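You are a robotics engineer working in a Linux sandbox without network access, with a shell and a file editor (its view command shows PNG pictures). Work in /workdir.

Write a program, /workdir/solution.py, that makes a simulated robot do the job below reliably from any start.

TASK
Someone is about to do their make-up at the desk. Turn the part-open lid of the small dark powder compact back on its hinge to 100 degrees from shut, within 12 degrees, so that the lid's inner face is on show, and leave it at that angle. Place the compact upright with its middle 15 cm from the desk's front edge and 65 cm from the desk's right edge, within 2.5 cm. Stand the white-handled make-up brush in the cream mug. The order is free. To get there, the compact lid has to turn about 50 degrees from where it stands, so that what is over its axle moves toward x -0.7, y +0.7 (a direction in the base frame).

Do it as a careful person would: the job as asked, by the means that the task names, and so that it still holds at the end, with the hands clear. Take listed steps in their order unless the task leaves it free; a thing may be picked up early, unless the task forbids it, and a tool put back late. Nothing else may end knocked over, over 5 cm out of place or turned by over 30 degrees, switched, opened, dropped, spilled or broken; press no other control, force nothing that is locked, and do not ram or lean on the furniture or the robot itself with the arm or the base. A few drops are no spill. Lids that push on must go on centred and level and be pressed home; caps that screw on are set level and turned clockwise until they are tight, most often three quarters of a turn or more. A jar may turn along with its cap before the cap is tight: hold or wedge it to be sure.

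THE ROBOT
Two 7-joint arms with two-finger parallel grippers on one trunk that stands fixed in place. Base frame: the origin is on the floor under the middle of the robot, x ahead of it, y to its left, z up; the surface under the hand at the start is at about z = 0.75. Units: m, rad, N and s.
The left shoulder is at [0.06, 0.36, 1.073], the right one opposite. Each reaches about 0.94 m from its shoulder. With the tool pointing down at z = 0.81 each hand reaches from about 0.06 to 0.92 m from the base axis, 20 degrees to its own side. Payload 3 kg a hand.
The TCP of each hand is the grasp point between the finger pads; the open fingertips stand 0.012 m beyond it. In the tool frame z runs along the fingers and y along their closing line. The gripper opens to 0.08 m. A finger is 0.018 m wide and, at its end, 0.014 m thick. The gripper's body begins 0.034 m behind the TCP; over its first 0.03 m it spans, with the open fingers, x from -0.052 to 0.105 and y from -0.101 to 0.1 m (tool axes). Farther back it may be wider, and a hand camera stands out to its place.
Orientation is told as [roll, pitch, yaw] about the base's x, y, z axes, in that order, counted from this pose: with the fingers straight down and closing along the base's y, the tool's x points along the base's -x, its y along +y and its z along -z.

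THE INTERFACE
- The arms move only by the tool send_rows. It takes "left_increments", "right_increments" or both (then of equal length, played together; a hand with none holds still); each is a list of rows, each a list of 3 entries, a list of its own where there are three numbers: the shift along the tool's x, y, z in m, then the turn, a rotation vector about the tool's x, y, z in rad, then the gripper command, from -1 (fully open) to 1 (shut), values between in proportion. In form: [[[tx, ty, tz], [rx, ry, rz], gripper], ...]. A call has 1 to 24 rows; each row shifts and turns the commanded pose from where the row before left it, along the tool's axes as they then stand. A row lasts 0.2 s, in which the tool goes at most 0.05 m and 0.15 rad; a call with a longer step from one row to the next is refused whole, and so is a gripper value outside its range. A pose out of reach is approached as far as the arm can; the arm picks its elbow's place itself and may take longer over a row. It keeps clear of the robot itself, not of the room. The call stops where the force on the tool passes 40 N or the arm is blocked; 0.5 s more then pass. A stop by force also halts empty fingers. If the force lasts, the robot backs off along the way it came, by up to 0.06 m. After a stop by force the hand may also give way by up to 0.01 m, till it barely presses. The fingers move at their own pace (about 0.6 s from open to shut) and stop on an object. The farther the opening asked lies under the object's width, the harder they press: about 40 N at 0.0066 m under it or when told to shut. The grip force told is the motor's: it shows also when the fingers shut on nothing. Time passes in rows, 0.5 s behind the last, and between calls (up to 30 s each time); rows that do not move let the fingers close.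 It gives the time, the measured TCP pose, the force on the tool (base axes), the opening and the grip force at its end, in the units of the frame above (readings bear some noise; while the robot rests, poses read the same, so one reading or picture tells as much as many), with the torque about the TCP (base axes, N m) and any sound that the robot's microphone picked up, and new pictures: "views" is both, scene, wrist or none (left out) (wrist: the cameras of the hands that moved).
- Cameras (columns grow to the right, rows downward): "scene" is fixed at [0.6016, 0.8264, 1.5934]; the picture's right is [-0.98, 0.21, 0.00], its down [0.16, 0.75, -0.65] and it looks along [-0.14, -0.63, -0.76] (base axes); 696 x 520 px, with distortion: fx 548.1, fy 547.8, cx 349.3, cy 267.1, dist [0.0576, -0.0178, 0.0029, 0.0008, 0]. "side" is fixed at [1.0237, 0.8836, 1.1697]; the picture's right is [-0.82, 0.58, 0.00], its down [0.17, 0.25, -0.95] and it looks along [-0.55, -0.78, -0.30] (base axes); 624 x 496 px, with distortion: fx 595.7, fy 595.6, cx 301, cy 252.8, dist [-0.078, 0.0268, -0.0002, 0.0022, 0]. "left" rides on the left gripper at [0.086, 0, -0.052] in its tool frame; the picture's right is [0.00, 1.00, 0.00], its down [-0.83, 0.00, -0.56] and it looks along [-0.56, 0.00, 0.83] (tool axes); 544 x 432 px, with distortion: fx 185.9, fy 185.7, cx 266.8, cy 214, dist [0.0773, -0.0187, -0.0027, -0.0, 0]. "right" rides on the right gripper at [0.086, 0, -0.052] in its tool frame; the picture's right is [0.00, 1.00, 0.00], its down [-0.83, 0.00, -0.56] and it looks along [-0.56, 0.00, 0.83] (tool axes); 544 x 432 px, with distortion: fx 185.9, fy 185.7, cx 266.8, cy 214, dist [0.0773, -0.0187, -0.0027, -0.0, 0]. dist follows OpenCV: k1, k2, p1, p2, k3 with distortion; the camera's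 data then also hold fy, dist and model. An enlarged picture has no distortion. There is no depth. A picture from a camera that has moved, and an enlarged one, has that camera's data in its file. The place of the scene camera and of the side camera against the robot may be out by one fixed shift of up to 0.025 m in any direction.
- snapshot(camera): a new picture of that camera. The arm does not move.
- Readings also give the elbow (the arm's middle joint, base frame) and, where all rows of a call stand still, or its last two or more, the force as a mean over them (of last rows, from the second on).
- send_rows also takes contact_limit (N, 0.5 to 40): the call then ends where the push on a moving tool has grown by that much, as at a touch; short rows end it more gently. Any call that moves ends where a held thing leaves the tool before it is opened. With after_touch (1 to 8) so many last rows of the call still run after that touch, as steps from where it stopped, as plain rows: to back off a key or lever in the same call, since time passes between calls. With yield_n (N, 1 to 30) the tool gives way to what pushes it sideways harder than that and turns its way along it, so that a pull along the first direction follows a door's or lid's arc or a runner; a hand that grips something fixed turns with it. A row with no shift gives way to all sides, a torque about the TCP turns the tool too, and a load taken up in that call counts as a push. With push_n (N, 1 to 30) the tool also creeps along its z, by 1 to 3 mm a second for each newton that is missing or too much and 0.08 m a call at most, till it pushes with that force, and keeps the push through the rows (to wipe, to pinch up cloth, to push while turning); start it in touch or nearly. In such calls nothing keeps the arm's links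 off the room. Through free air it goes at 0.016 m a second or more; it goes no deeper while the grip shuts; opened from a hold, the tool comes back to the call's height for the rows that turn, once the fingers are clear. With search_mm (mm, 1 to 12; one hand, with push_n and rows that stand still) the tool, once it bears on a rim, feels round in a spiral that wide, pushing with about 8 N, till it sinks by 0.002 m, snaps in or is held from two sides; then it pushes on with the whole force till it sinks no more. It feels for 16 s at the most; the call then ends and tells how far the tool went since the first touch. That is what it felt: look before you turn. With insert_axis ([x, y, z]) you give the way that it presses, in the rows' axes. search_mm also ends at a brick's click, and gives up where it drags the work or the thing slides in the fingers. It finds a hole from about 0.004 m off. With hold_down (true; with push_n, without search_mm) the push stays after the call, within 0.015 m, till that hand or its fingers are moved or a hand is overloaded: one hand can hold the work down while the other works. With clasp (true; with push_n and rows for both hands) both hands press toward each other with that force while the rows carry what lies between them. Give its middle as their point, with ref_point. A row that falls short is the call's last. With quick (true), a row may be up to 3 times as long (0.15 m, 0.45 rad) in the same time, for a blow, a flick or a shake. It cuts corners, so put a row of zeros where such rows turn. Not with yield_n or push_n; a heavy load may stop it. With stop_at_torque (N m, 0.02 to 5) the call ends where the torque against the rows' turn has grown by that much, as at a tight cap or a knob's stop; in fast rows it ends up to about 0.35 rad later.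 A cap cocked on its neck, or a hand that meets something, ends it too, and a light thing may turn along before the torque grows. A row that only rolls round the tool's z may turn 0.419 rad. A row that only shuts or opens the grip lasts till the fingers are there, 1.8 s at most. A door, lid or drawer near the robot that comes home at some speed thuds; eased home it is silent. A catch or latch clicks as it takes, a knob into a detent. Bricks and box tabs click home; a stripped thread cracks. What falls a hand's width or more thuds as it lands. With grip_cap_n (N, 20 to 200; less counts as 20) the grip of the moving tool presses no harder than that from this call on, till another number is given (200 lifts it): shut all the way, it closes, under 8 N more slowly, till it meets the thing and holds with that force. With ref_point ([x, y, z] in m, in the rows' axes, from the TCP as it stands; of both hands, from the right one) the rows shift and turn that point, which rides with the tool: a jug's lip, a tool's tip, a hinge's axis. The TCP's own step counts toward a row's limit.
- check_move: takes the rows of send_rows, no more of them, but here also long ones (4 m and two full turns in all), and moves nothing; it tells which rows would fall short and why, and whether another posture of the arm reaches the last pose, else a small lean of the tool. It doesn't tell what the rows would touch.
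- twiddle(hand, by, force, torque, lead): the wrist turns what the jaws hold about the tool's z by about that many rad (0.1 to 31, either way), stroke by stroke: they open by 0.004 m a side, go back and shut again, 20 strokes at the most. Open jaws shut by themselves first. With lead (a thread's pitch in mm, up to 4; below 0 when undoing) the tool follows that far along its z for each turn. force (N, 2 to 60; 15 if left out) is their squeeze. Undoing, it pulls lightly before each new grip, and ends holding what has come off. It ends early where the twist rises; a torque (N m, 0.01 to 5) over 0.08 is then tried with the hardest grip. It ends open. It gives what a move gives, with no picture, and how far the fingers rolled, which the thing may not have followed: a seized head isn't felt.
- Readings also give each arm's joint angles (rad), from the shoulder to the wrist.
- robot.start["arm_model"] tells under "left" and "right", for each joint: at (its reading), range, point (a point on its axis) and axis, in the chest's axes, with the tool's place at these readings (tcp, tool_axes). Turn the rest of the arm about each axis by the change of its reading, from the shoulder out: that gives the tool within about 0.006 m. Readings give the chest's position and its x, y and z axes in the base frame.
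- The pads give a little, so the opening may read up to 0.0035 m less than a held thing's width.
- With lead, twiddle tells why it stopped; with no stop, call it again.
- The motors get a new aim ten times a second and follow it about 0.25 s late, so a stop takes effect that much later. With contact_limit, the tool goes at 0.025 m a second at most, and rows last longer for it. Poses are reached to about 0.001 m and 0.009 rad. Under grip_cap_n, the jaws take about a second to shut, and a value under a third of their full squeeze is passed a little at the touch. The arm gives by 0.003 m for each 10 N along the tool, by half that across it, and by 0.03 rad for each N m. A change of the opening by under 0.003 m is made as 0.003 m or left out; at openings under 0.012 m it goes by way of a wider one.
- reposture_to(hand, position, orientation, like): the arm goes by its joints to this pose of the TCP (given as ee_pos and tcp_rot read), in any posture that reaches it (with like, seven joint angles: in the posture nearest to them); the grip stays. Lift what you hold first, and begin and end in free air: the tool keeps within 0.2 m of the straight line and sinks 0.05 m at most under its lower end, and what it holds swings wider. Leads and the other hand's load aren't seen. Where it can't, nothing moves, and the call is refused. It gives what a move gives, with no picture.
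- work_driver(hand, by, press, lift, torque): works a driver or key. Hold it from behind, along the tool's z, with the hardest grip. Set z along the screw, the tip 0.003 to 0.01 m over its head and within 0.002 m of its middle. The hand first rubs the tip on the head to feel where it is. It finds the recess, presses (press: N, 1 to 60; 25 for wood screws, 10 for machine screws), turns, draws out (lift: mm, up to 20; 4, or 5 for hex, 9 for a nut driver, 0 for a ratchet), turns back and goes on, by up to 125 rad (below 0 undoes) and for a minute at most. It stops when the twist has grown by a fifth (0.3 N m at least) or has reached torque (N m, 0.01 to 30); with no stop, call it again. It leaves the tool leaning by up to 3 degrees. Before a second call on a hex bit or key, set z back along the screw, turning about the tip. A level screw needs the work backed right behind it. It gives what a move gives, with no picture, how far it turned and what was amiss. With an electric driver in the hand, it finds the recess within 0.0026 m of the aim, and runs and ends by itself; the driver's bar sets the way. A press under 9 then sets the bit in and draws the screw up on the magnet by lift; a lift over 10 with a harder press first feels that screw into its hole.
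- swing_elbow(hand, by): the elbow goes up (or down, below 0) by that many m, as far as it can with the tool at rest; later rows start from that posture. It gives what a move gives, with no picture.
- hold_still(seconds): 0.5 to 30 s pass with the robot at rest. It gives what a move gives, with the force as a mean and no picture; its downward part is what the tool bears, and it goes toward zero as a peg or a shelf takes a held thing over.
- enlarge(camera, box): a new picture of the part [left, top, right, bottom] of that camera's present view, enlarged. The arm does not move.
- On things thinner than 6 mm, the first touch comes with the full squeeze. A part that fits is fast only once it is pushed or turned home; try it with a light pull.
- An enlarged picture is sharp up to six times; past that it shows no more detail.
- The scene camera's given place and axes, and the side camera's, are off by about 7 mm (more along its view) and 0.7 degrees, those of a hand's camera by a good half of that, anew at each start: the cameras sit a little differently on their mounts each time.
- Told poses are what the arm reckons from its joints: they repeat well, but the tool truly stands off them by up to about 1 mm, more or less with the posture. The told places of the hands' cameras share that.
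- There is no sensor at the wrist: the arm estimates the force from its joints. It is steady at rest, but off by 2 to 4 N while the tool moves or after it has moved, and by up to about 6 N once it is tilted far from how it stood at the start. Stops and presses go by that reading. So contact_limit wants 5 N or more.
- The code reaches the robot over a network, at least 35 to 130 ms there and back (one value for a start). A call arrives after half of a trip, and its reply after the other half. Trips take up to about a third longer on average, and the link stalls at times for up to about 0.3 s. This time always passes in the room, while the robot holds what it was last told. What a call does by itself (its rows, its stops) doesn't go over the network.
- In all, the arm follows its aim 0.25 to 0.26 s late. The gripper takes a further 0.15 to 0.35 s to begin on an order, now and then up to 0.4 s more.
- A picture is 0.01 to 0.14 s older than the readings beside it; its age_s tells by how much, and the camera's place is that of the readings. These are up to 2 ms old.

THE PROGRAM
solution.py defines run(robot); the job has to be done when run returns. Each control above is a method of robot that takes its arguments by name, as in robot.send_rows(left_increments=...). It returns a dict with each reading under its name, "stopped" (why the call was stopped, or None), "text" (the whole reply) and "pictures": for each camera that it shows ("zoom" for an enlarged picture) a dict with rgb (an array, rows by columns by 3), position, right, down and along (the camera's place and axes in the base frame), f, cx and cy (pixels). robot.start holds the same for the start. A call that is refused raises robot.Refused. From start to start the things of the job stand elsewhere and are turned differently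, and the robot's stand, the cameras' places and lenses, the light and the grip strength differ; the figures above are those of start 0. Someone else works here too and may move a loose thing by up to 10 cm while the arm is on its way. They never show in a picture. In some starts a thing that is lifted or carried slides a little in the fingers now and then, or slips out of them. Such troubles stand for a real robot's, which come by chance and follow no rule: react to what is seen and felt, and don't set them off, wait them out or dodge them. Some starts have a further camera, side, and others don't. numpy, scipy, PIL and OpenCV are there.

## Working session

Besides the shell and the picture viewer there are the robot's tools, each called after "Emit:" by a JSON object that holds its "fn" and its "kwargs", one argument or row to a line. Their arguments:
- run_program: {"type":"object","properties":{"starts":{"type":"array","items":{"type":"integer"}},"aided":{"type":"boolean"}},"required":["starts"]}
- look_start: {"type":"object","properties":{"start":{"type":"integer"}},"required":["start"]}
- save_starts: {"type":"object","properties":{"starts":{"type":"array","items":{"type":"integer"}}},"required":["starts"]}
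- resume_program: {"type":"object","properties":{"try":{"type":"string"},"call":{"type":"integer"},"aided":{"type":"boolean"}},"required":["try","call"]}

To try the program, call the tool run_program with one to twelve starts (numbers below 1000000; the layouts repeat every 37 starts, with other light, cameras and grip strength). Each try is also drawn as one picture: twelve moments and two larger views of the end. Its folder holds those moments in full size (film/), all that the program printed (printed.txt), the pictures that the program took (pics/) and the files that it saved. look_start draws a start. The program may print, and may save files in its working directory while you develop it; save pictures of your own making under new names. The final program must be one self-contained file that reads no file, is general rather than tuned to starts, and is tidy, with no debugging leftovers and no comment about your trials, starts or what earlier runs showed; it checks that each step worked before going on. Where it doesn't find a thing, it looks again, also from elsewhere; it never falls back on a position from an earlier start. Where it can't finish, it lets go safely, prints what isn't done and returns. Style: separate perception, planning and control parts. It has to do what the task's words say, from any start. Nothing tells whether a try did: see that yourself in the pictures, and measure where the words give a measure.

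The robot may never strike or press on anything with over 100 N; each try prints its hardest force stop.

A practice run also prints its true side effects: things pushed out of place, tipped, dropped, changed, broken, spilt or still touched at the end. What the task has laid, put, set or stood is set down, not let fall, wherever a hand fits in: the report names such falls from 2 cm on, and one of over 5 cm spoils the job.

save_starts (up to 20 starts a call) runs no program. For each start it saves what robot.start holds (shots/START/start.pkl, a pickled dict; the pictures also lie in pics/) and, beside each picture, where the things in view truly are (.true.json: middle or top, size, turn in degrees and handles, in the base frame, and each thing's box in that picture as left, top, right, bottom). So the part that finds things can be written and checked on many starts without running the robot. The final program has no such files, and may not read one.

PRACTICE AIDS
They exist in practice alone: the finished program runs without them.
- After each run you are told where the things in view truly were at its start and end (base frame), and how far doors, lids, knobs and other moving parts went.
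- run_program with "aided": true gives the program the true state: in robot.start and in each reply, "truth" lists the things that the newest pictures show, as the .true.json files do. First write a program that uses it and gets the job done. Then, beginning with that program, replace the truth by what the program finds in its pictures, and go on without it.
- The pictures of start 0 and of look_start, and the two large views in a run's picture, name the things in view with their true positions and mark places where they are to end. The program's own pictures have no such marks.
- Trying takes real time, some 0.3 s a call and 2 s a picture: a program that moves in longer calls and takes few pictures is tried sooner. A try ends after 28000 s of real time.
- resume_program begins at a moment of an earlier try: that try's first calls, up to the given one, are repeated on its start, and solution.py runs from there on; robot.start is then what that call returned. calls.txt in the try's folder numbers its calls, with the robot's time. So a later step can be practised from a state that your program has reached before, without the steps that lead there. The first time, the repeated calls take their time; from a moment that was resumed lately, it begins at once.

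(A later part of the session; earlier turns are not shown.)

```bash
cd /workdir && cat src/0_common.py src/1_perception.py
```

```text
"""Stand the make-up brush in the mug, open the powder compact and put it in its place.

The file has four parts: the shapes of the things, perception (pictures in, places out),
planning (places in, hand poses out) and control (which alone talks to the robot).
"""
from dataclasses import dataclass, replace
from itertools import product
from typing import Callable

import cv2
import numpy as np
from scipy.optimize import least_squares
from scipy.spatial.transform import Rotation

# ======================================================================================
# The job and the shapes of the things (m, rad)
# ======================================================================================

DESK_Z = 0.75
GOAL_FROM_FRONT, GOAL_FROM_RIGHT = 0.15, 0.65
PLACE_AIM, PLACE_LIMIT = 0.010, 0.025
LID_GOAL = np.radians(100)
LID_AIM, LID_LIMIT = np.radians(6), np.radians(12)

COMPACT_HALF, COMPACT_CORNER = 0.031, 0.012
BASE_HEIGHT, LID_THICKNESS, POWDER_RADIUS = 0.014, 0.0075, 0.0254

MUG_RADIUS, MUG_BORE, MUG_HEIGHT, MUG_FLOOR, MUG_HANDLE_REACH = 0.039, 0.035, 0.095, 0.007, 0.078

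# Lengths along the brush count from the tip of its handle.
FERRULE_START, FERRULE_END, HEAD_MIDDLE, BRUSH_LENGTH = 0.097, 0.132, 0.153, 0.173
HANDLE_RADIUS, HEAD_RADIUS = 0.007, 0.0155
LYING_TIP_HEIGHT, LYING_PITCH = 0.004, np.radians(4)

UP = np.array([0.0, 0.0, 1.0])
SIDES = ("left", "right")


class Trouble(Exception):
    """A step cannot go on as planned."""


def unit(vector):
    return np.asarray(vector, float) / np.linalg.norm(vector)


def level(angle):
    """The horizontal unit vector with this heading."""
    return np.array([np.cos(angle), np.sin(angle), 0.0])


def circle(count):
    """Headings evenly all round."""
    return np.arange(count) * 2 * np.pi / count


def wrap(angle):
    return (angle + np.pi) % (2 * np.pi) - np.pi


def turn(axis, angle):
    return Rotation.from_rotvec(np.asarray(axis) * angle).as_matrix()


def frame(z, x):
    """Axes (as columns) with this z, and with x as near to the given one as can be."""
    z = unit(z)
    x = unit(x - z * (x @ z))
    return np.column_stack([x, np.cross(z, x), z])


@dataclass(frozen=True)
class Pose:
    point: np.ndarray
    axes: np.ndarray

    def shifted(self, offset):
        return Pose(self.point + offset, self.axes)

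    def backed(self, distance):
        return self.shifted(-distance * self.axes[:, 2])

    def turned(self, centre, rotation):
        return Pose(centre + rotation @ (self.point - centre), rotation @ self.axes)

    def to_base(self, points):
        return self.point + points @ self.axes.T

    def to_local(self, points):
        return (points - self.point) @ self.axes


@dataclass(frozen=True)
class Desk:
    corner: np.ndarray      # front right corner of the top
    heading: float          # from the front edge toward the back

    def point(self, from_front, from_right):
        return self.corner + from_front * level(self.heading) + from_right * level(self.heading + np.pi / 2)

    def from_front(self, points):
        return (points - self.corner) @ level(self.heading)

    def from_right(self, points):
        return (points - self.corner) @ level(self.heading + np.pi / 2)

    @property
    def goal(self):
        return self.point(GOAL_FROM_FRONT, GOAL_FROM_RIGHT)


@dataclass(frozen=True)
class Compact:
    x: float
    y: float
    heading: float          # from the hinge toward the clasp
    lid: float              # angle from shut

    @property
    def foot(self):
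        return np.array([self.x, self.y, DESK_Z])

    @property
    def middle(self):
        return self.foot + 0.03 * UP

    @property
    def base_pose(self):
        return Pose(self.foot, frame(UP, level(self.heading)))

    @property
    def hinge(self):
        return self.foot - COMPACT_HALF * level(self.heading) + BASE_HEIGHT * UP

    @property
    def hinge_axis(self):
        """The lid opens by a positive turn about this."""
        return level(self.heading - np.pi / 2)

    @property
    def lid_pose(self):
        """At the middle of the lid's inner face, with x toward the clasp and z outward."""
        return self.base_pose.shifted(BASE_HEIGHT * UP).turned(self.hinge, turn(self.hinge_axis, self.lid))


@dataclass(frozen=True)
class Mug:
    x: float
    y: float
    handle: float = None    # heading of the handle, where it was seen

    @property
    def foot(self):
        return np.array([self.x, self.y, DESK_Z])

    @property
    def middle(self):
        return self.foot + MUG_HEIGHT / 2 * UP

    @property
    def rim(self):
        return self.foot + MUG_HEIGHT * UP

    @property
    def pose(self):
        return Pose(self.foot, frame(UP, level(self.handle)))


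@dataclass(frozen=True)
class Brush:
    tip: np.ndarray
    axis: np.ndarray        # from the handle's tip toward the bristles

    @classmethod
    def lying(cls, x, y, heading):
        """On the desk, with the start of the ferrule over (x, y)."""
        axis = np.cos(LYING_PITCH) * level(heading) + np.sin(LYING_PITCH) * UP
        tip = np.array([x, y, DESK_Z + LYING_TIP_HEIGHT]) - FERRULE_START * axis * [1, 1, 0]
        return cls(tip, axis)

    @classmethod
    def standing(cls, mug, heading, splay=MUG_BORE - 0.006):
        """At rest in the mug: the handle on the rim, the tip `splay` from the middle toward the opposite wall."""
        tip = mug.foot + (MUG_FLOOR + 0.001) * UP - splay * level(heading)
        return cls(tip, unit(mug.rim + (MUG_BORE - 0.008) * level(heading) - tip))

    def at(self, length):
        return self.tip + np.multiply.outer(length, self.axis)

    @property
    def middle(self):
        return self.at(FERRULE_START)

    @property
    def heading(self):
        return np.arctan2(self.axis[1], self.axis[0])

    @property
    def stands(self):
        return self.axis[2] > 0.5


@dataclass(frozen=True)
class World:
    desk: Desk = None
    compact: Compact = None
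    mug: Mug = None
    brush: Brush = None

    @property
    def missing(self):
        return [name for name, thing in vars(self).items() if thing is None]


# The hand camera's place and its right, down and viewing directions, in the tool frame.
HAND_CAMERA = Pose(np.array([0.086, 0.0, -0.052]),
                   np.column_stack([[0, 1, 0], unit([-0.828, 0, -0.561]), unit([-0.561, 0, 0.828])]))


# ======================================================================================
# Perception
# ======================================================================================

# Weights on the logarithms of red, green and blue. Contrasts in them depend on neither light nor colour cast.
LAYERS = {"light": (0.3, 0.5, 0.2), "red": (1, 0, 0), "blue": (0, 0, 1),
          "yellow": (0.5, 0.5, -1), "cream": (0.5, 0.6, -1), "ruddy": (1, -1, 0)}


def sample(image, pixels, border):
    grid = np.atleast_2d(pixels).astype(np.float32)
    grid = grid.reshape(-1, *grid.shape[-2:])
    return cv2.remap(image, grid, None, cv2.INTER_LINEAR, borderMode=border).reshape(pixels.shape[:-1])


class View:
    """A picture with the geometry of its camera.

    `shift` corrects the camera's place, in its own axes; `blockers` are point clouds of what may be in the way.
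    """

    def __init__(self, picture, shift=(0.0, 0.0, 0.0), blockers=()):
        self.rgb, self.layers = picture["rgb"], {}
        axes = np.column_stack([unit(picture[key]) for key in ("right", "down", "along")])
        self.pose = Pose(np.array(picture["position"]) + axes @ shift, axes)
        self.focal = np.array([picture["f"], picture.get("fy", picture["f"])])
        self.centre = np.array([picture["cx"], picture["cy"]])
        self.distortion = np.array(picture.get("dist", np.zeros(5)), float)
        self.size = np.array(self.rgb.shape[1::-1])
        self.free = np.ones(self.rgb.shape[:2], np.float32)
        for points in blockers:
            points = points[self.pose.to_local(points)[:, 2] > 0.015]
            if len(points) > 2:
                cv2.fillConvexPoly(self.free, cv2.convexHull(self.project(points).astype(np.int32)), 0.0)

    def project(self, points):
        local = self.pose.to_local(points)
        x, y = np.moveaxis(local[..., :2] / np.maximum(local[..., 2:], 1e-3), -1, 0)
        if self.distortion.any():
            k1, k2, p1, p2, _ = self.distortion
            r2 = np.minimum(x * x + y * y, 3.2)
            gain = 1 + k1 * r2 + k2 * r2 * r2 + np.clip(2 * (p1 * y + p2 * x), -0.1, 0.1)
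            x, y = x * gain + p2 * r2, y * gain + p1 * r2
        return np.stack([x, y], -1) * self.focal + self.centre

    def scale(self, point):
        """Pixels per metre at this point."""
        return self.focal[0] / max(self.pose.to_local(point)[2], 0.02)

    def read(self, layer, pixels, blur=0.0):
        key = layer, max(round(blur, 1), 0.3)
        if key not in self.layers:
            logs = np.log(cv2.GaussianBlur(self.rgb.astype(np.float32), (0, 0), 0.7) + 12)
            self.layers[key] = cv2.GaussianBlur(logs @ np.float32(LAYERS[layer]), (0, 0), key[1])
        return sample(self.layers[key], pixels, cv2.BORDER_REPLICATE)

    def sees(self, pixels):
        return sample(self.free, pixels, cv2.BORDER_CONSTANT) > 0.99

    def covers(self, point):
        """Whether the point lies well within the picture."""
        pixel = self.project(point)
        return self.pose.to_local(point)[2] > 0.02 and min(pixel) > 12 and min(self.size - pixel) > 12


# ---- fitting the outline of a shape to a picture -------------------------------------

@dataclass(frozen=True)
class Part:
    """How a convex part of a thing stands out: by `contrast` (inside less outside) in a layer of the picture."""
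    layer: str
    contrast: float
    hidden_by: tuple = ()   # the numbers of the parts against which its outline is lost


@dataclass(frozen=True)
class Shape:
    parts: tuple
    build: Callable         # parameters, x and y first -> the thing
    corners: Callable       # the thing -> the corner points of each part
    spread: tuple           # how far each parameter may be expected to be off

    def solids(self, values):
        return self.corners(self.build(*values))


@dataclass(frozen=True)
class Fit:
    thing: object
    match: float            # how well the picture bears out the outline that is in view: 1 fully, 0 as by chance
    in_view: float          # share of the outline that is in view
    merit: float            # grows with the length of outline that is borne out

    def accepted(self, match, in_view=0.6):
        """The thing, if the fit is this good."""
        return self.thing if self.match >= match and self.in_view >= in_view else None


def outward(sides):
    """Unit normals to the sides of a convex hull."""
    return sides @ [[0, -1], [1, 0]] / (np.linalg.norm(sides, axis=1, keepdims=True) + 1e-9)


def encloses(rim, pixels):
    """Whether pixels lie within a closed convex polygon."""
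    return (((rim[:-1] - pixels[:, None]) * outward(np.diff(rim, axis=0))).sum(-1) >= 0).all(1)


class Outline:
    """Points on the visible outline of a shape, tied to its corners so that they move with the parameters."""

    def __init__(self, view, shape, values, spacing=0.002):
        self.view, self.shape = view, shape
        solids = shape.solids(values)
        self.scale = view.scale(np.vstack(solids).mean(0))
        corners = [view.project(solid).astype(np.float32) for solid in solids]
        hulls = [cv2.convexHull(pixels, returnPoints=False)[:, 0] for pixels in corners]
        rims = [pixels[np.append(hull, hull[0])] for pixels, hull in zip(corners, hulls)]
        first, columns = 0, []
        for number, (part, hull, rim) in enumerate(zip(shape.parts, hulls, rims)):
            sides = np.diff(rim, axis=0)
            ends = np.append(0, np.cumsum(np.linalg.norm(sides, axis=1)))
            count = int(np.clip(ends[-1] / (spacing * self.scale), 4, 400))
            steps = np.interp((np.arange(count) + 0.5) / count * ends[-1], ends, np.arange(len(ends)))
            side, share = steps.astype(int) % len(sides), steps % 1
            normals = outward(sides[side])
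            beside = rim[side] + share[:, None] * sides[side] + 0.002 * self.scale * normals
            keep = np.ones(count, bool)
            for other in part.hidden_by:
                keep &= ~encloses(rims[other], beside)
            own = first + hull[side], first + np.roll(hull, -1)[side], share, normals, np.full(count, number)
            columns.append([column[keep] for column in own])
            first += len(solids[number])
        self.starts, self.ends, self.shares, self.normals, self.numbers = map(np.concatenate, zip(*columns))

    def points(self, values):
        corners = np.vstack(self.shape.solids(values))
        return corners[self.starts] + self.shares[:, None] * (corners[self.ends] - corners[self.starts])

    def levels(self, pixels, blur):
        """The picture at pixels (one column for each point), in units of that point's expected contrast."""
        levels = np.zeros(pixels.shape[:-1])
        for number, part in enumerate(self.shape.parts):
            own = self.numbers == number
            if own.any():
                levels[..., own] = self.view.read(part.layer, pixels[..., own, :], blur) / part.contrast
        return levels

    def contrasts(self, points, width):
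        """The contrast across the outline (1: as expected) and what is in view, for many placings at once."""
        pixels, across = self.view.project(points), float(np.clip(round(width * self.scale), 1.5, 24))
        inside, outside = (self.levels(pixels + sign * across * self.normals, across / 2) for sign in (-1, 1))
        return np.clip(inside - outside, -1, 1), self.view.sees(pixels)

    def edges(self, values, reach):
        """For each point the nearest clear edge across the outline, and whether there is one."""
        pixels, step = self.view.project(self.points(values)), max(0.5, 0.00025 * self.scale)
        count = int(max(reach * self.scale / step, 4))
        offsets = step * np.arange(-count - 3, count + 4)
        levels = self.levels(pixels + offsets[:, None, None] * self.normals, step)
        drops, offsets = levels[:-6] - levels[6:], offsets[3:-3]
        liking = drops / np.sqrt(np.abs(drops) + 0.5) * (1 - 0.5 * (offsets / offsets[-1]) ** 2)[:, None]
        best = np.clip(liking.argmax(0), 1, len(offsets) - 2)
        before, peak, after = (drops[best + k, np.arange(len(pixels))] for k in (-1, 0, 1))
        fine = np.clip(0.5 * (after - before) / np.maximum(2 * peak - before - after, 1e-6), -2, 2)
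        found = self.view.sees(pixels) & (peak > 0.3) & (abs(fine) < 2)
        return pixels + (offsets[best] + step * fine)[:, None] * self.normals, found

    def misses(self, values, targets):
        return ((self.view.project(self.points(values)) - targets) * self.normals).sum(1) / self.scale


def merit(contrasts, seen):
    return ((contrasts - 0.4) * seen).sum(-1)


def refine(view, shape, values):
    """Moves a shape until its outline lies on the edges in the picture."""
    spread = np.array(shape.spread)
    for reach in (0.004, 0.003, 0.002, 0.0015):
        outline, start = Outline(view, shape, values), values
        targets, found = outline.edges(values, reach)

        def errors(trial):
            return np.append(outline.misses(trial, targets)[found] / (reach / 4), (trial - start) / spread)

        values = least_squares(errors, start, x_scale=spread, loss="cauchy", max_nfev=8).x
    outline = Outline(view, shape, values)
    contrasts, seen = outline.contrasts(outline.points(values), 0.002)
    return Fit(shape.build(*values), contrasts[seen].sum() / max(seen.sum(), 1), seen.mean(), merit(contrasts, seen))


def placings(view, shape, starts, radius, width):
    """Each start moved to its best place within the radius, as (merit, parameters), the best first."""
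    ticks = width * np.arange(-int(radius / width), int(radius / width) + 1)
    shifts = np.array([(x, y, 0.0) for x, y in product(ticks, ticks) if np.hypot(x, y) <= radius + width])
    trials = []
    for start in np.array(starts, float):
        outline = Outline(view, shape, start, 0.006)
        merits = merit(*outline.contrasts(outline.points(start) + shifts[:, None], width))
        trials.append((merits.max(), np.concatenate([start[:2] + shifts[merits.argmax(), :2], start[2:]])))
    return sorted(trials, key=lambda trial: -trial[0])


def best_fit(fits):
    return max(fits, key=lambda fit: fit.merit)


def search(view, shape, starts, radius, width=0.003, count=4):
    return best_fit(refine(view, shape, values) for _, values in placings(view, shape, starts, radius, width)[:count])


# ---- the camera on its mount ---------------------------------------------------------

# The dark pad of a fully open finger as the hand camera sees it, in the tool frame.
PAD_CORNERS = np.array([[0.009, y, z] for y, z in ((0.0385, 0.0105), (0.0495, 0.0105), (0.0495, -0.0045),
                                                   (0.0400, -0.0133), (0.0335, -0.0133), (0.0335, 0.0020))])


def find_camera_shift(picture, tool):
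    """How far the hand camera sits off its given place, judged by the open fingers; None if they aren't made out."""
    view = View(picture)
    pads = [tool.to_base(PAD_CORNERS * [1, sign, 1]) for sign in (1, -1)]
    shape = Shape((Part("red", -0.5),) * 2, lambda *offset: np.array(offset),
                  lambda offset: [pad + offset for pad in pads], (0.01,) * 3)
    starts = np.outer(np.arange(-0.015, 0.016, 0.003), UP)
    offset = search(view, shape, starts, 0.012, 0.0015, 2).accepted(0.6)
    return None if offset is None else -offset @ view.pose.axes


# ---- the desk ------------------------------------------------------------------------

def edge_strength(views, lines, inward, width):
    """How plainly lines (given as points along them) part the light desk from darker ground."""
    total, count = 0.0, 0
    for view in views:
        inner, outer = view.project(lines + width * inward), view.project(lines - width * inward)
        seen = view.sees(inner) & view.sees(outer)
        total = total + (np.tanh(2 * (view.read("light", inner) - view.read("light", outer))) * seen).sum(-1)
        count = count + seen.sum(-1)
    return total / np.maximum(count, 0.6 * lines.shape[-2])


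def find_front_edge(views):
    """A point of the desk's front edge, the heading from there to the back, and how plain the edge is."""
    point, heading = np.array([0.5, 0.0, DESK_Z]), 0.0
    for reach, swing, steps, width in ((0.25, 0.15, 100, 0.005), (0.008, 0.012, 32, 0.003)):
        trials = []
        for angle in heading + np.linspace(-swing, swing, 31):
            starts = point + np.outer(np.linspace(-reach, reach, steps), level(angle))
            lines = starts[:, None] + np.outer(np.linspace(-0.45, 0.45, 60), level(angle + np.pi / 2))
            strengths = edge_strength(views, lines, level(angle), width)
            trials.append((starts[strengths.argmax()], angle, strengths.max()))
        point, heading, strength = max(trials, key=lambda trial: trial[2])
    return point, heading, strength


def find_desk(views):
    """The right edge is the first plain one on the way out along the front edge."""
    point, heading, strength = find_front_edge(views)
    left = level(heading + np.pi / 2)
    corners = point - np.outer(np.arange(0.3, 1.1, 0.0005), left)
    lines = corners[:, None] + np.outer(np.linspace(0.02, 0.24, 40), level(heading))
    strengths = edge_strength(views, lines, left, 0.004)
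    plain = np.flatnonzero(strengths > max(0.3, 0.6 * strengths.max()))
    if strength < 0.4 or not len(plain):
        return None
    return Desk(corners[plain[0] + strengths[plain[0]:plain[0] + 24].argmax()], heading)


# ---- the shapes of the things --------------------------------------------------------

def lathe(*profile, count=36):
    """The corners of a round solid, from (radius, height) pairs."""
    return np.array([radius * level(angle) + height * UP for radius, height in profile for angle in circle(count)])


def slab(low, high, bevel=0.001):
    """The corners of one half of the compact: a rounded square with eased edges."""
    rounding = lathe((COMPACT_CORNER - bevel, low), (COMPACT_CORNER, low + bevel), (COMPACT_CORNER, high - bevel),
                     (COMPACT_CORNER - bevel, high), count=20) @ turn(UP, np.pi / 20)
    return rounding + np.sign(rounding) * [1, 1, 0] * (COMPACT_HALF - COMPACT_CORNER)


BASE, LID, POWDER = slab(0, BASE_HEIGHT), slab(0.0005, LID_THICKNESS), lathe((POWDER_RADIUS, BASE_HEIGHT))
MUG_BODY = lathe((MUG_RADIUS - 0.003, 0), (MUG_RADIUS, 0.005), (MUG_RADIUS, MUG_HEIGHT - 0.001))
MUG_MOUTH = lathe((MUG_BORE + 0.0005, MUG_HEIGHT - 0.001))
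MUG_HANDLE = np.vstack([lathe((0.003, -0.005), (0.006, 0), (0.003, 0.005), count=8) + [reach, 0, height]
                        for reach, height in ((0.036, 0.078), (0.051, 0.08), (0.063, 0.073), (0.0705, 0.056),
                                              (0.067, 0.038), (0.054, 0.02), (0.036, 0.011))])
WHOLE_HANDLE = lathe((0.0033, 0), (HANDLE_RADIUS, 0.02), (0.0063, FERRULE_START), count=12)
UPPER_HANDLE = lathe((HANDLE_RADIUS, 0.055), (0.0063, FERRULE_START), count=12)
FERRULE = lathe((0.006, FERRULE_START), (0.0102, FERRULE_END), count=12)
BRISTLES = lathe((0.012, FERRULE_END), (0.024, 0.165), (0.012, BRUSH_LENGTH), count=16)


def compact_corners(compact):
    base = compact.base_pose
    return base.to_base(BASE), compact.lid_pose.to_base(LID), base.to_base(POWDER)


def brush_corners(brush):
    pose = Pose(brush.tip, frame(brush.axis, level(brush.heading + np.pi / 2)))
    parts = UPPER_HANDLE if brush.stands else WHOLE_HANDLE, FERRULE, BRISTLES
    return [np.maximum(pose.to_base(part), [-np.inf, -np.inf, DESK_Z]) for part in parts]


COMPACT_SHAPE = Shape((Part("red", -0.5, (1,)), Part("red", -0.5, (0,)), Part("red", 0.5, (1,))),
                      Compact, compact_corners, (0.01, 0.01, 0.2, 0.2))
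MUG_SHAPE = Shape((Part("cream", 0.08), Part("blue", -0.12)),
                  Mug, lambda mug: (MUG_BODY + mug.foot, MUG_MOUTH + mug.foot), (0.01, 0.01))
HANDLE_SHAPE = Shape((Part("cream", 0.08), Part("cream", 0.08, (0,))),
                     Mug, lambda mug: (MUG_BODY + mug.foot, mug.pose.to_base(MUG_HANDLE)), (0.01, 0.01, 0.2))
LYING_SHAPE = Shape((Part("light", 0.12, (1, 2)), Part("yellow", 0.25, (2,)), Part("red", -0.5)),
                    Brush.lying, brush_corners, (0.01, 0.01, 0.2))
STANDING_SHAPE = Shape((Part("yellow", -0.1, (1, 2)), Part("yellow", 0.15, (2,)), Part("red", -0.5)),
                       lambda x, y, *lean: Brush.standing(Mug(x, y), *lean), brush_corners, (0.002, 0.002, 0.2, 0.005))


# ---- where to look closer ------------------------------------------------------------

def distinct(ranked):
    """The places of (merit, place) pairs, the best first, without those close to a better one."""
    places = []
    for _, place in sorted(ranked, key=lambda pair: -pair[0]):
        if all(np.linalg.norm(place - other) > 0.03 for other in places):
            places.append(place)
    return places


def mug_spots(views, desk):
    """Places on the desk where the mug may stand, the likeliest first."""
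    tiles = [desk.point(depth, along) for depth in np.arange(0.07, 0.4, 0.1) for along in np.arange(0.07, 1.5, 0.1)]
    ranked = []
    for view in views:
        starts = [tile[:2] for tile in tiles if view.covers(tile) and np.linalg.norm(tile - view.pose.point) < 0.65]
        ranked += [(score, Mug(*values).middle) for score, values in placings(view, MUG_SHAPE, starts, 0.07, 0.0035)]
    return distinct(ranked)[:3]


def dark_spots(views, desk):
    """Places on the desk that may hold the compact or the bristles, the likeliest first."""
    step, ranked = 0.004, []
    depths, alongs = np.meshgrid(np.arange(0.006, 0.46, step), np.arange(0.01, 1.5, step), indexing="ij")
    points = desk.point(depths[..., None], alongs[..., None])
    for view in views:
        pixels = view.project(points)
        seen = view.sees(pixels)
        bare = seen & (depths < 0.25)
        if not bare.any():
            continue
        red, ruddy = (np.where(seen, values - np.median(values[bare]), 0.0)
                      for values in (view.read("red", pixels), view.read("ruddy", pixels)))
        ground = cv2.medianBlur(np.clip(128 + 60 * red, 0, 255).astype(np.uint8), 35) / 60 - 128 / 60
        dark = seen & (red - ground < -0.55) & (ruddy > -0.12) & (ruddy < 0.5)
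        weight, share = (cv2.GaussianBlur(np.float32(mask), (0, 0), 0.018 / step) for mask in (seen, dark))
        share /= np.maximum(weight, 0.6)
        for cell in zip(*np.nonzero((share == cv2.dilate(share, np.ones((19, 19)))) & (share > 0.1))):
            ray = view.pose.point - points[cell]
            ranked.append((share[cell] - 4 * max(0.0, depths[cell] - 0.3), points[cell] + 0.025 * ray / ray[2]))
    return distinct(ranked)[:7]


def others_first(spots, taken):
    """The spots, with those last that a thing at `taken` accounts for."""
    return sorted(spots, key=lambda spot: taken is not None and np.linalg.norm((spot - taken)[:2]) < 0.05)


# ---- making a thing out in a close view; each gives None if it isn't there -----------

def find_compact(view, near):
    return best_fit(search(view, COMPACT_SHAPE, [(*near[:2], heading, lid) for heading in circle(24)], 0.048, 0.004, 2)
                    for lid in np.radians(np.linspace(0, 112.5, 10))).accepted(0.72)


def find_mug(view, near):
    mug = search(view, MUG_SHAPE, [near[:2]], 0.05, 0.002).accepted(0.6)
    if mug is None:
        return None
    trials = []
    for values in ((mug.x, mug.y, heading) for heading in circle(72)):
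        outline = Outline(view, HANDLE_SHAPE, values)
        contrasts, seen = outline.contrasts(outline.points(values), 0.003)
        trials.append((merit(contrasts, seen & (outline.numbers == 1)), Mug(*values)))
    score, with_handle = max(trials, key=lambda trial: trial[0])
    return with_handle if score > 4 else mug


def find_lying_brush(view, head, mug):
    starts = [(*(head - (HEAD_MIDDLE - FERRULE_START) * level(heading))[:2], heading) for heading in circle(72)]
    brush = search(view, LYING_SHAPE, starts, 0.03).accepted(0.62)
    if brush and mug:
        gaps = np.linalg.norm((brush.at(np.linspace(0, HEAD_MIDDLE, 20)) - mug.foot)[:, :2], axis=1)
        return brush if gaps.min() > MUG_BORE - 0.003 else None
    return brush


def find_standing_brush(view, mug, known=None):
    """Less is asked of the picture where the brush is `known` to have stood like that before."""
    starts = [(mug.x, mug.y, heading, splay) for heading in circle(48) for splay in (0.031, 0.02, 0.01, 0.0)]
    fit = search(view, STANDING_SHAPE, starts, 0.003)
    as_before = known is not None and known.stands and known.axis @ fit.thing.axis > 0.97
    return fit.accepted(0.42 if as_before else 0.66, 0.5)


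def track(view, thing, radius=0.012):
    """Fits a known thing anew, near to where it was."""
    if isinstance(thing, Compact):
        return search(view, COMPACT_SHAPE, [(thing.x, thing.y, thing.heading, thing.lid)], radius)
    if isinstance(thing, Mug):
        return search(view, MUG_SHAPE, [(thing.x, thing.y)], radius)
    return search(view, LYING_SHAPE, [(*thing.middle[:2], thing.heading)], radius)


def alike(thing, other, distance):
    """Whether two sightings of a thing agree in place and in how it is turned."""
    turned = 0.0 if isinstance(thing, Mug) else abs(wrap(thing.heading - other.heading))
    return np.linalg.norm(thing.middle - other.middle) < distance and turned < distance / 0.06
```

```bash
cd /workdir && cat src/2_planning.py
```

```text
# ======================================================================================
# Planning
# ======================================================================================

OPEN_GAP, BRUSH_GAP = 0.08, 0.04
FINGER_LIFT = 0.002         # fingertips over the desk at a grasp
GOOD_ROOM, LEAST_ROOM = 0.015, 0.006
GOOD_SLACK, LEAST_SLACK = 0.35, 0.08
TRAVEL_Z = DESK_Z + 0.24
APPROACH = 0.065
CARRY_LIFT = 0.012
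# Away from the front the desk is crowded: (distance from the front edge, height kept free).
CROWDED = ((0.33, 0.025), (0.47, 0.22))


class Chain:
    """Kinematics of one arm, for many postures at once."""

    def __init__(self, model, chest):
        self.rest = np.array(model["at"])
        self.low, self.high = np.array(model["range"]).T
        self.points = chest.to_base(np.array(model["point"]))
        self.axes = np.array([unit(axis) for axis in model["axis"]]) @ chest.axes.T
        self.tool = Pose(chest.to_base(np.array(model["tcp"])), chest.axes @ np.array(model["tool_axes"]).T)
        self.seeds = np.tile(self.rest, (3, 1))
        self.seeds[:, 6] = np.linspace(self.low[6], self.high[6], 7)[1::2]

    def forward(self, joints):
        rotation, shift = np.tile(np.eye(3), (len(joints), 1, 1)), np.zeros((len(joints), 3))
        axes, points = [], []
        for axis, point, angle in zip(self.axes, self.points, (joints - self.rest).T):
            axes.append(rotation @ axis)
            points.append(rotation @ point + shift)
            rotation = rotation @ Rotation.from_rotvec(np.outer(angle, axis)).as_matrix()
            shift = points[-1] - rotation @ point
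        tcp = rotation @ self.tool.point + shift
        axes, points = np.stack(axes, 1), np.stack(points, 1)
        jacobian = np.concatenate([np.cross(axes, tcp[:, None] - points), 0.3 * axes], 2).transpose(0, 2, 1)
        return tcp, rotation @ self.tool.axes, jacobian

    def solve(self, joints, poses, rounds):
        """Postures near the given ones for these poses, and their slack to the joints' ends (below 0: missed)."""
        points, axes = np.array([p.point for p in poses]), np.array([p.axes for p in poses])
        for _ in range(rounds):
            tcp, now, jacobian = self.forward(joints)
            twist = Rotation.from_matrix(axes @ now.transpose(0, 2, 1)).as_rotvec()
            error = np.hstack([points - tcp, 0.3 * twist])
            ease = 0.3 * (np.maximum(0, self.low + 0.5 - joints) - np.maximum(0, joints - self.high + 0.5))
            ease[:, 2] -= 0.15 * joints[:, 2]
            flipped = jacobian.transpose(0, 2, 1)
            rest = error[..., None] - jacobian @ ease[..., None]
            step = ease + (flipped @ np.linalg.solve(jacobian @ flipped + 4e-4 * np.eye(6), rest))[..., 0]
            step *= np.minimum(1, 0.4 / (np.abs(step).max(1, keepdims=True) + 1e-9))
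            joints = np.clip(joints + step, self.low, self.high)
        slack = np.minimum(joints - self.low, self.high - joints).min(1)
        slack = np.minimum(slack, joints[:, 3] - 0.65)      # a straight elbow has no reach in reserve
        return joints, np.where(np.linalg.norm(error, axis=1) < 0.01, slack, -1.0)

    def posture(self, pose):
        """The posture with the most slack for a pose."""
        joints, slack = self.solve(self.seeds, [pose] * len(self.seeds), 30)
        return joints[slack.argmax()]

    def slack(self, sequences):
        """For each sequence of poses, the least slack in the best winding of the wrist."""
        joints, least = np.tile(self.seeds, (len(sequences), 1)), np.inf
        for index, poses in enumerate(zip(*sequences)):
            joints, slack = self.solve(joints, [p for p in poses for _ in self.seeds], 12 if index else 30)
            least = np.minimum(least, slack)
        return least.reshape(len(sequences), -1).max(1)

    def follow(self, joints, path):
        """The slack at each pose of a path that begins in this posture."""
        joints, slacks = np.array([joints]), []
        for pose in path:
            joints, slack = self.solve(joints, [pose], 4)
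            slacks.append(slack[0])
        return np.array(slacks)


def box_points(low, high, spacing=0.009):
    """Points on the faces of a box."""
    ticks = [np.linspace(a, b, max(2, int(np.ceil((b - a) / spacing)) + 1)) for a, b in zip(low, high)]
    grid = np.stack(np.meshgrid(*ticks), -1).reshape(-1, 3)
    return grid[(np.isclose(grid, low) | np.isclose(grid, high)).any(1)]


def finger_points(gap):
    finger = np.vstack([box_points((-0.009, 0, -0.008), (0.009, 0.014, 0.012)),
                        box_points((-0.011, 0.004, -0.036), (0.011, 0.027, -0.016))]) + [0, gap / 2, 0]
    return np.vstack([finger, finger * [1, -1, 1]])


# The gripper's housing, its side socket, the camera with its bracket, and the wrist, in the tool frame.
BODY_PARTS = (box_points((-0.024, -0.102, -0.14), (0.024, 0.102, -0.035), 0.012),
              box_points((-0.053, -0.018, -0.084), (-0.028, 0.018, -0.046)),
              box_points((-0.014, -0.014, -0.014), (0.014, 0.014, 0.014)) @ HAND_CAMERA.axes.T + [0.087, 0, -0.069],
              np.linspace((0.025, 0, -0.1), (0.075, 0, -0.075), 6),
              lathe(*[(0.055, -back) for back in np.arange(0.1, 0.27, 0.02)], count=21))
BODY_POINTS = np.vstack(BODY_PARTS)


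def hand_points(gap):
    return np.vstack([BODY_POINTS, finger_points(gap)])


def hand_blockers(pose, gap, own_camera):
    """The parts of a hand that can hide something from its own camera or from the other one."""
    parts = [*np.split(finger_points(gap), 2), *(BODY_PARTS[:1] if own_camera else BODY_PARTS)]
    return [pose.to_base(part) for part in parts]


def brush_points(brush):
    lengths = np.linspace(0, BRUSH_LENGTH, 20)
    radii = np.where(lengths > FERRULE_END, HEAD_RADIUS, HANDLE_RADIUS)[:, None]
    across = frame(brush.axis, unit([0.3, 0.5, 0.1]) + 0.01 * UP)
    return np.vstack([brush.at(lengths) + radii * (across @ level(a)) for a in circle(6)])


def compact_points(compact):
    h = COMPACT_HALF
    return np.vstack([compact.base_pose.to_base(box_points((-h, -h, 0), (h, h, BASE_HEIGHT))),
                      compact.lid_pose.to_base(box_points((-h, -h, 0), (h, h, LID_THICKNESS)))])


def box_distance(points, pose, low, high):
    local = pose.to_local(points)
    return np.linalg.norm(np.maximum(0, np.maximum(low - local, local - high)), axis=-1)


def post_distance(points, foot, radius, height):
    local = points - foot
    return np.hypot(np.maximum(0, np.hypot(local[:, 0], local[:, 1]) - radius), np.maximum(0, local[:, 2] - height))


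def rod_distance(points, brush, start, end, radius):
    nearest = brush.at(np.clip((points - brush.tip) @ brush.axis, start, end))
    return np.linalg.norm(points - nearest, axis=-1) - radius


def room(world, points):
    """The least distance of these points from the things of the world and the crowded part of the desk."""
    gaps, height = [np.ones(1)], points[:, 2] - DESK_Z
    if world.desk:
        gaps += [np.maximum(start - world.desk.from_front(points), height - top) for start, top in CROWDED]
    points = points[height < BRUSH_LENGTH + 0.05]
    if world.mug:
        mug = world.mug
        gaps.append(post_distance(points, mug.foot, MUG_RADIUS, MUG_HEIGHT))
        if mug.handle is None:
            gaps.append(post_distance(points, mug.foot, MUG_HANDLE_REACH, MUG_HEIGHT - 0.008))
        else:
            far_corner = MUG_HANDLE_REACH, 0.012, MUG_HEIGHT - 0.008
            gaps.append(box_distance(points, mug.pose, (0, -0.012, 0), far_corner))
    if world.compact:
        h = COMPACT_HALF
        gaps.append(box_distance(points, world.compact.base_pose, (-h, -h, 0), (h, h, BASE_HEIGHT)))
        gaps.append(box_distance(points, world.compact.lid_pose, (-h, -h, -0.003), (h + 0.002, h, LID_THICKNESS)))
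    if world.brush:
        gaps.append(rod_distance(points, world.brush, 0, FERRULE_END, HANDLE_RADIUS + 0.002))
        gaps.append(rod_distance(points, world.brush, FERRULE_END + 0.01, HEAD_MIDDLE + 0.005, HEAD_RADIUS + 0.004))
    return min(gap.min(initial=1.0) for gap in gaps)


def swept(path, points):
    return np.vstack([pose.to_base(points) for pose in path])


def hand_room(world, path, gap, load=None):
    """Room along a path for the hand and its load (points in the tool frame); the hand's body also clears the desk."""
    points = hand_points(gap) if load is None else np.vstack([hand_points(gap), load])
    return min(room(world, swept(path, points)), swept(path, BODY_POINTS)[:, 2].min() - DESK_Z)


def blend(start, end, step=0.04, angle=0.12, long_way=False):
    """Poses on a straight line from start (left out) to end; long_way turns the other way round the vertical."""
    quaternion = Rotation.from_matrix(end.axes @ start.axes.T).as_quat()
    spin = wrap(2 * np.arctan2(quaternion[2], quaternion[3]))
    if long_way:
        spin -= np.copysign(2 * np.pi, spin)
    lean = Rotation.from_matrix(start.axes.T @ turn(UP, -spin) @ end.axes).as_rotvec()
    shift = end.point - start.point
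    count = int(max(np.linalg.norm(shift) / step, (abs(spin) + np.linalg.norm(lean)) / angle)) + 1
    return [Pose(start.point + part * shift, turn(UP, part * spin) @ start.axes @ turn(lean, part))
            for part in np.arange(1, count + 1) / count]


def through(poses, step=0.02, angle=0.12):
    """A fine path through these poses, the first one included."""
    return [poses[0]] + [pose for a, b in zip(poses, poses[1:]) for pose in blend(a, b, step, angle)]


def raised(pose, height):
    return pose.shifted(max(0.0, height - pose.point[2]) * UP)


def plan_routes(world, chain, joints, start, end, gap, load=None, high=False):
    """Clear paths from start to end that the joints allow, the best first; `high` ones pass over everything."""
    def lowest(path):
        return swept(path, hand_points(gap) if load is None else load)[:, 2].min()

    wanted = min(GOOD_ROOM, hand_room(world, [start, end], gap, load)) - 0.002
    floor = min(DESK_Z + 0.01, lowest([start, end])) - 0.002
    heights = (() if high else (0.0, TRAVEL_Z - 0.1)) + (TRAVEL_Z, TRAVEL_Z + 0.08)
    step, routes = 0.04 if load is None else 0.025, []
    for long_way in (False, True):
        for height in heights:
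            above, over = raised(start, height), raised(end, height)
            path = blend(start, above, step) + blend(above, over, step, long_way=long_way) + blend(over, end, step)
            if hand_room(world, path, gap, load) >= wanted and lowest(path) >= floor:
                slacks = chain.follow(joints, path)
                ease = min(slacks[-1], GOOD_SLACK) if slacks.min() >= 0 else -1.0
                routes.append((ease - 0.002 * len(path), path))
                break
    return [path for _, path in sorted(routes, key=lambda route: -route[0])]


@dataclass(frozen=True)
class Option:
    cost: float
    sides: tuple            # the arms that may do it, the preferred one first
    poses: list
    gap: float              # opening of the fingers on the way

    @property
    def side(self):
        return self.sides[0]


def choose(chains, options, room_of, count=4):
    """The best few of the options that have room and are in reach, each with one arm chosen."""
    chosen, waiting = [], sorted(options, key=lambda option: option.cost)
    while waiting and (len(chosen) < count or waiting[0].cost < chosen[count - 1].cost):
        batch, waiting = [(option, room_of(option)) for option in waiting[:12]], waiting[12:]
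        for side, chain in chains.items():
            own = [(option, free) for option, free in batch if side in option.sides and free >= LEAST_ROOM]
            for (option, free), slack in zip(own, chain.slack([option.poses for option, _ in own]) if own else []):
                if slack >= LEAST_SLACK:
                    extra = 0.7 * option.sides.index(side) + 150 * max(0, GOOD_ROOM - free) + 4 * max(0, GOOD_SLACK - slack)
                    chosen.append(replace(option, cost=option.cost + extra, sides=(side,)))
        chosen.sort(key=lambda option: option.cost)
    return chosen[:count]


def nearer_first(point):
    return SIDES if point[1] > 0.06 else SIDES[::-1]


def camera_pose(place, target, heading):
    """The tool pose that puts the hand camera at place, aimed at target, with the fingers toward heading."""
    down, _, along = frame(target - place, level(heading)).T
    axes = np.column_stack([np.cross(down, along), down, along]) @ HAND_CAMERA.axes.T
    return Pose(place - axes @ HAND_CAMERA.point, axes)


def survey_poses(desk):
    """Pairs of poses from which the two hand cameras overlook the desk; the later ones are for a second look."""
    front = desk.corner[0] if desk else 0.49
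    for depth, left, right in ((0.07, 0.27, -0.33), (0.17, 0.45, -0.12), (0.12, 0.06, -0.56), (0.2, 0.2, -0.36)):
        places = [np.array([front + depth, y, DESK_Z + 0.4]) for y in (left, right)]
        yield {side: camera_pose(place, place + [0.08, 0, -0.4], 0.0) for side, place in zip(SIDES, places)}


def watch_pose(side, target, work=()):
    """Well to that hand's own side of the target and of other places of work, looking across at the target."""
    sign = 1 if side == "left" else -1
    reach = max(sign * point[1] for point in (target, *work))
    place = np.array([0.5, sign * np.clip(reach + 0.45, 0.05, 0.62), DESK_Z + 0.36])
    return camera_pose(place, target + 0.03 * UP, -sign * np.pi / 2)


def plan_look(world, chains, side, target, outward):
    """Upright poses with the camera close above the target, at best on its `outward` side."""
    options = []
    for swing, height in product(np.radians([0, 30, -30, 60, -60, 90, -90, 135, -135, 180]), (0.17, 0.22)):
        away = level(np.arctan2(outward[1], outward[0]) + swing)
        point = np.array([target[0], target[1], DESK_Z + height]) - 0.02 * away
        options.append(Option(abs(swing) + 10 * height, (side,), [Pose(point, frame(-UP, away))], OPEN_GAP))
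    return choose(chains, options, lambda option: hand_room(world, option.poses, OPEN_GAP) - 0.01)


def on_desk(pose, gap):
    """The pose moved up or down so that its fingertips just clear the desk."""
    return pose.shifted((DESK_Z + FINGER_LIFT - pose.to_base(finger_points(gap))[:, 2].min()) * UP)


def brush_grasp(brush, length, tilt, roll, flip=1):
    """Fingers across the lying brush, the hand tilted toward the bristles; with flip 1 the camera is over them."""
    ahead = level(brush.heading)
    axes = turn(ahead, roll) @ frame(-np.cos(tilt) * UP - np.sin(tilt) * ahead, flip * ahead)
    pose = on_desk(Pose(brush.at(length), axes), BRUSH_GAP)
    return pose.shifted(np.cross(ahead, UP) * np.tan(roll) * (pose.point[2] - brush.at(length)[2]))


def as_held(pose, brush):
    """The brush in the tool frame, once the fingers have drawn it into the plane between them."""
    return Brush(pose.to_local(brush.tip) * [1, 0, 1], unit(brush.axis @ pose.axes * [1, 0, 1]))


def plan_insertion(world, chains, side, held):
    """Poses (over the mug, tip on its floor, backed off) for a brush that lies as `held` in the tool frame."""
    mug, options = world.mug, []
    others = [world.desk.goal] + ([world.compact.foot] if world.compact else [])
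    for heading, lean in product(circle(16), np.radians([12, 15])):
        axis = np.cos(lean) * UP + np.sin(lean) * level(heading)
        axes = frame(axis, level(heading)) @ frame(held.axis, UP).T
        down = Pose(mug.foot + MUG_FLOOR * UP - 0.007 * level(heading) - axes @ held.tip, axes)
        head = Brush.standing(mug, heading).at(HEAD_MIDDLE)
        crowding = sum(max(0.0, 0.2 - np.linalg.norm((head - other)[:2])) for other in others)
        poses = [down.shifted((MUG_HEIGHT + 0.015) * UP), down, down.backed(APPROACH)]
        options.append(Option(10 * crowding + lean, (side,), poses, BRUSH_GAP))
    bare = replace(world, brush=None)
    return choose(chains, options, lambda option: hand_room(bare, through(option.poses), BRUSH_GAP) + 0.004)


def plan_brush_pick(world, chains):
    """Grasps (above, on the brush, lifted) from which the same hand can stand the brush in the mug."""
    brush, options = world.brush, []
    for tilt, roll in product(np.radians([25, 18]), np.radians([0, 10, -10, 20, -20])):
        grasp = brush_grasp(brush, 0.114, tilt, roll)
        poses = [grasp.shifted(APPROACH * UP), grasp, grasp.shifted(0.11 * UP)]
        options.append(Option(3 * abs(roll) - 3 * tilt, nearer_first(world.mug.foot), poses, BRUSH_GAP))
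    bare = replace(world, brush=None)
    for plan in choose(chains, options, lambda option: hand_room(bare, through(option.poses[1:], 0.03), BRUSH_GAP), 8):
        if plan_insertion(world, chains, plan.side, as_held(plan.poses[1], brush)):
            yield plan


def free_places(world, size):
    """Points of the desk's front strip, the roomiest and most central first."""
    places = [world.desk.point(depth, along) for depth in (0.11, 0.16) for along in np.arange(0.35, 1.05, 0.05)]
    return sorted(places, key=lambda p: 0.25 * abs(p[1]) - min(size, room(world, (p + 0.03 * UP)[None])))


def plan_brush_lay(world, chains, side, held):
    """Poses (above, down, above) that lay a held brush where it is easy to pick up."""
    bare, options = replace(world, brush=None), []
    for rank, place in enumerate(free_places(bare, 0.17)[:5]):
        for heading in circle(8):
            brush = Brush.lying(place[0], place[1], heading)
            regrasp = brush_grasp(brush, 0.114, np.radians(25), 0.0)
            if min(hand_room(bare, [regrasp], BRUSH_GAP), room(bare, brush_points(brush)) - 0.01) < GOOD_ROOM:
                continue
            axes = frame(brush.axis, -UP) @ frame(held.axis, UP).T
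            down = Pose(brush.tip - axes @ held.tip, axes)
            down = raised(down, on_desk(down, BRUSH_GAP).point[2])
            reach = max(0.0, GOOD_SLACK - chains[nearer_first(world.mug.foot)[0]].slack([[regrasp]])[0])
            poses = [down.shifted(0.11 * UP), down, down.shifted(APPROACH * UP)]
            options.append(Option(0.1 * rank + 4 * reach, (side,), poses, BRUSH_GAP))
    return choose(chains, options, lambda option: hand_room(bare, through(option.poses[:2], 0.03), BRUSH_GAP))


def plan_brush_shift(world, chains):
    """Any grasp (above, on the brush, lifted) that gets the brush out of a tight or far place."""
    brush, options = world.brush, []
    for length, tilt, flip in product((0.1, 0.075, 0.05, 0.025), np.radians([0, -20, 15]), (1, -1)):
        grasp = brush_grasp(brush, length, tilt, 0.0, flip)
        poses = [grasp.shifted(APPROACH * UP), grasp, grasp.shifted(0.11 * UP)]
        options.append(Option(10 * (0.1 - length) + abs(tilt), nearer_first(brush.middle), poses, BRUSH_GAP))
    bare = replace(world, brush=None)
    return choose(chains, options, lambda option: hand_room(bare, through(option.poses[1:], 0.03), BRUSH_GAP))


def lid_grasp(compact, offset, flip):
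    """Fingers on the lid's side edges; the hand is `offset` further round the hinge than the lid itself."""
    lid = compact.lid_pose
    axes = turn(compact.hinge_axis, offset) @ frame(-lid.axes[:, 0], -flip * lid.axes[:, 2])
    return Pose(lid.to_base(np.array([0.012, 0, LID_THICKNESS / 2])), axes)


def lid_pinch(compact, swing, flip):
    """Fingers on the lid's two faces, for where the hand has no room along the hinge."""
    lid = compact.lid_pose
    axes = turn(lid.axes[:, 2], swing) @ frame(-lid.axes[:, 0], flip * lid.axes[:, 1])
    return Pose(lid.to_base(np.array([0.014, 0, LID_THICKNESS / 2])), axes)


def base_grasp(compact, tilt, flip):
    """Fingers on the base's sides, the hand tilted away from the open lid."""
    ahead = level(compact.heading)
    axes = frame(-np.cos(tilt) * UP - np.sin(tilt) * ahead, flip * ahead)
    return on_desk(Pose(compact.foot + 0.008 * ahead, axes), OPEN_GAP)


def plan_lid(world, chains):
    """Poses (backed off, on the lid, half way, at the goal angle, backed off) that turn the lid on its hinge."""
    compact, options = world.compact, []
    sweep = LID_GOAL - compact.lid
    for offset, flip in product(np.radians([-22, -10, 2, 14, 26, 38, 48]), (1, -1)):
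        grasp = lid_grasp(compact, offset, flip)
        arc = [grasp.turned(compact.hinge, turn(compact.hinge_axis, part * sweep)) for part in (0, 0.5, 1)]
        lean = abs(compact.lid + sweep / 2 + offset - np.pi / 2)
        poses = [grasp.backed(APPROACH)] + arc + [arc[-1].backed(APPROACH)]
        options.append(Option(1.5 * lean - 0.1 * flip, nearer_first(compact.foot), poses, OPEN_GAP))
    bare = replace(world, compact=None)
    return choose(chains, options, lambda option: hand_room(bare, through(option.poses), OPEN_GAP))


def plan_compact_move(world, chains, grasps, lifts):
    """Poses (backed off, grasp, lifted, over the goal, down, backed off) for grasps given as (cost, pose, gap)."""
    compact, options = world.compact, []
    bare, alone = replace(world, compact=None), replace(world, mug=None, brush=None)
    for cost, grasp, gap in grasps:
        own = room(alone, grasp.to_base(BODY_POINTS)) + 0.004
        if min(own, hand_room(bare, [grasp], gap)) < LEAST_ROOM:
            continue
        for spin, lift in product(np.radians([0, 30, -30, 60, -60, 90, -90, 125, -125]), lifts):
            down = grasp.turned(compact.foot, turn(UP, spin)).shifted(world.desk.goal - compact.foot)
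            carry = [grasp, grasp.shifted(lift * UP), down.shifted(lift * UP), down]
            options.append(Option(cost + 0.6 * abs(spin) + 20 * lift, nearer_first(compact.foot),
                                  [grasp.backed(APPROACH)] + carry + [down.backed(APPROACH)], gap))

    def room_of(option):
        load = option.poses[1].to_local(compact_points(compact))
        free = hand_room(bare, through(option.poses, 0.03, 0.25), option.gap)
        return min(free, room(replace(bare, desk=None), swept(through(option.poses[1:5]), load)))

    return choose(chains, options, room_of)


def plan_carry(world, chains):
    """Lift the open compact by its base and set it down at the goal."""
    grasps = [(abs(tilt - 0.38) - 0.1 * flip, base_grasp(world.compact, tilt, flip), OPEN_GAP)
              for tilt, flip in product(np.radians([12, 22, 32]), (1, -1))]
    return plan_compact_move(world, chains, grasps, (CARRY_LIFT, 0.2))


def plan_draw(world, chains):
    """Draw the compact over the desk by its lid, for where its base is out of reach or hemmed in."""
    compact = world.compact
    grasps = [(abs(lean), lid_grasp(compact, np.pi / 2 - compact.lid + lean, flip), OPEN_GAP)
              for lean, flip in product(np.radians([0, -22, 22]), (1, -1))]
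    grasps += [(2 + abs(swing), lid_pinch(compact, swing, flip), BRUSH_GAP)
               for swing, flip in product(np.radians([0, -25, 25]), (1, -1))]
    return plan_compact_move(world, chains, grasps, (0.0,))
```

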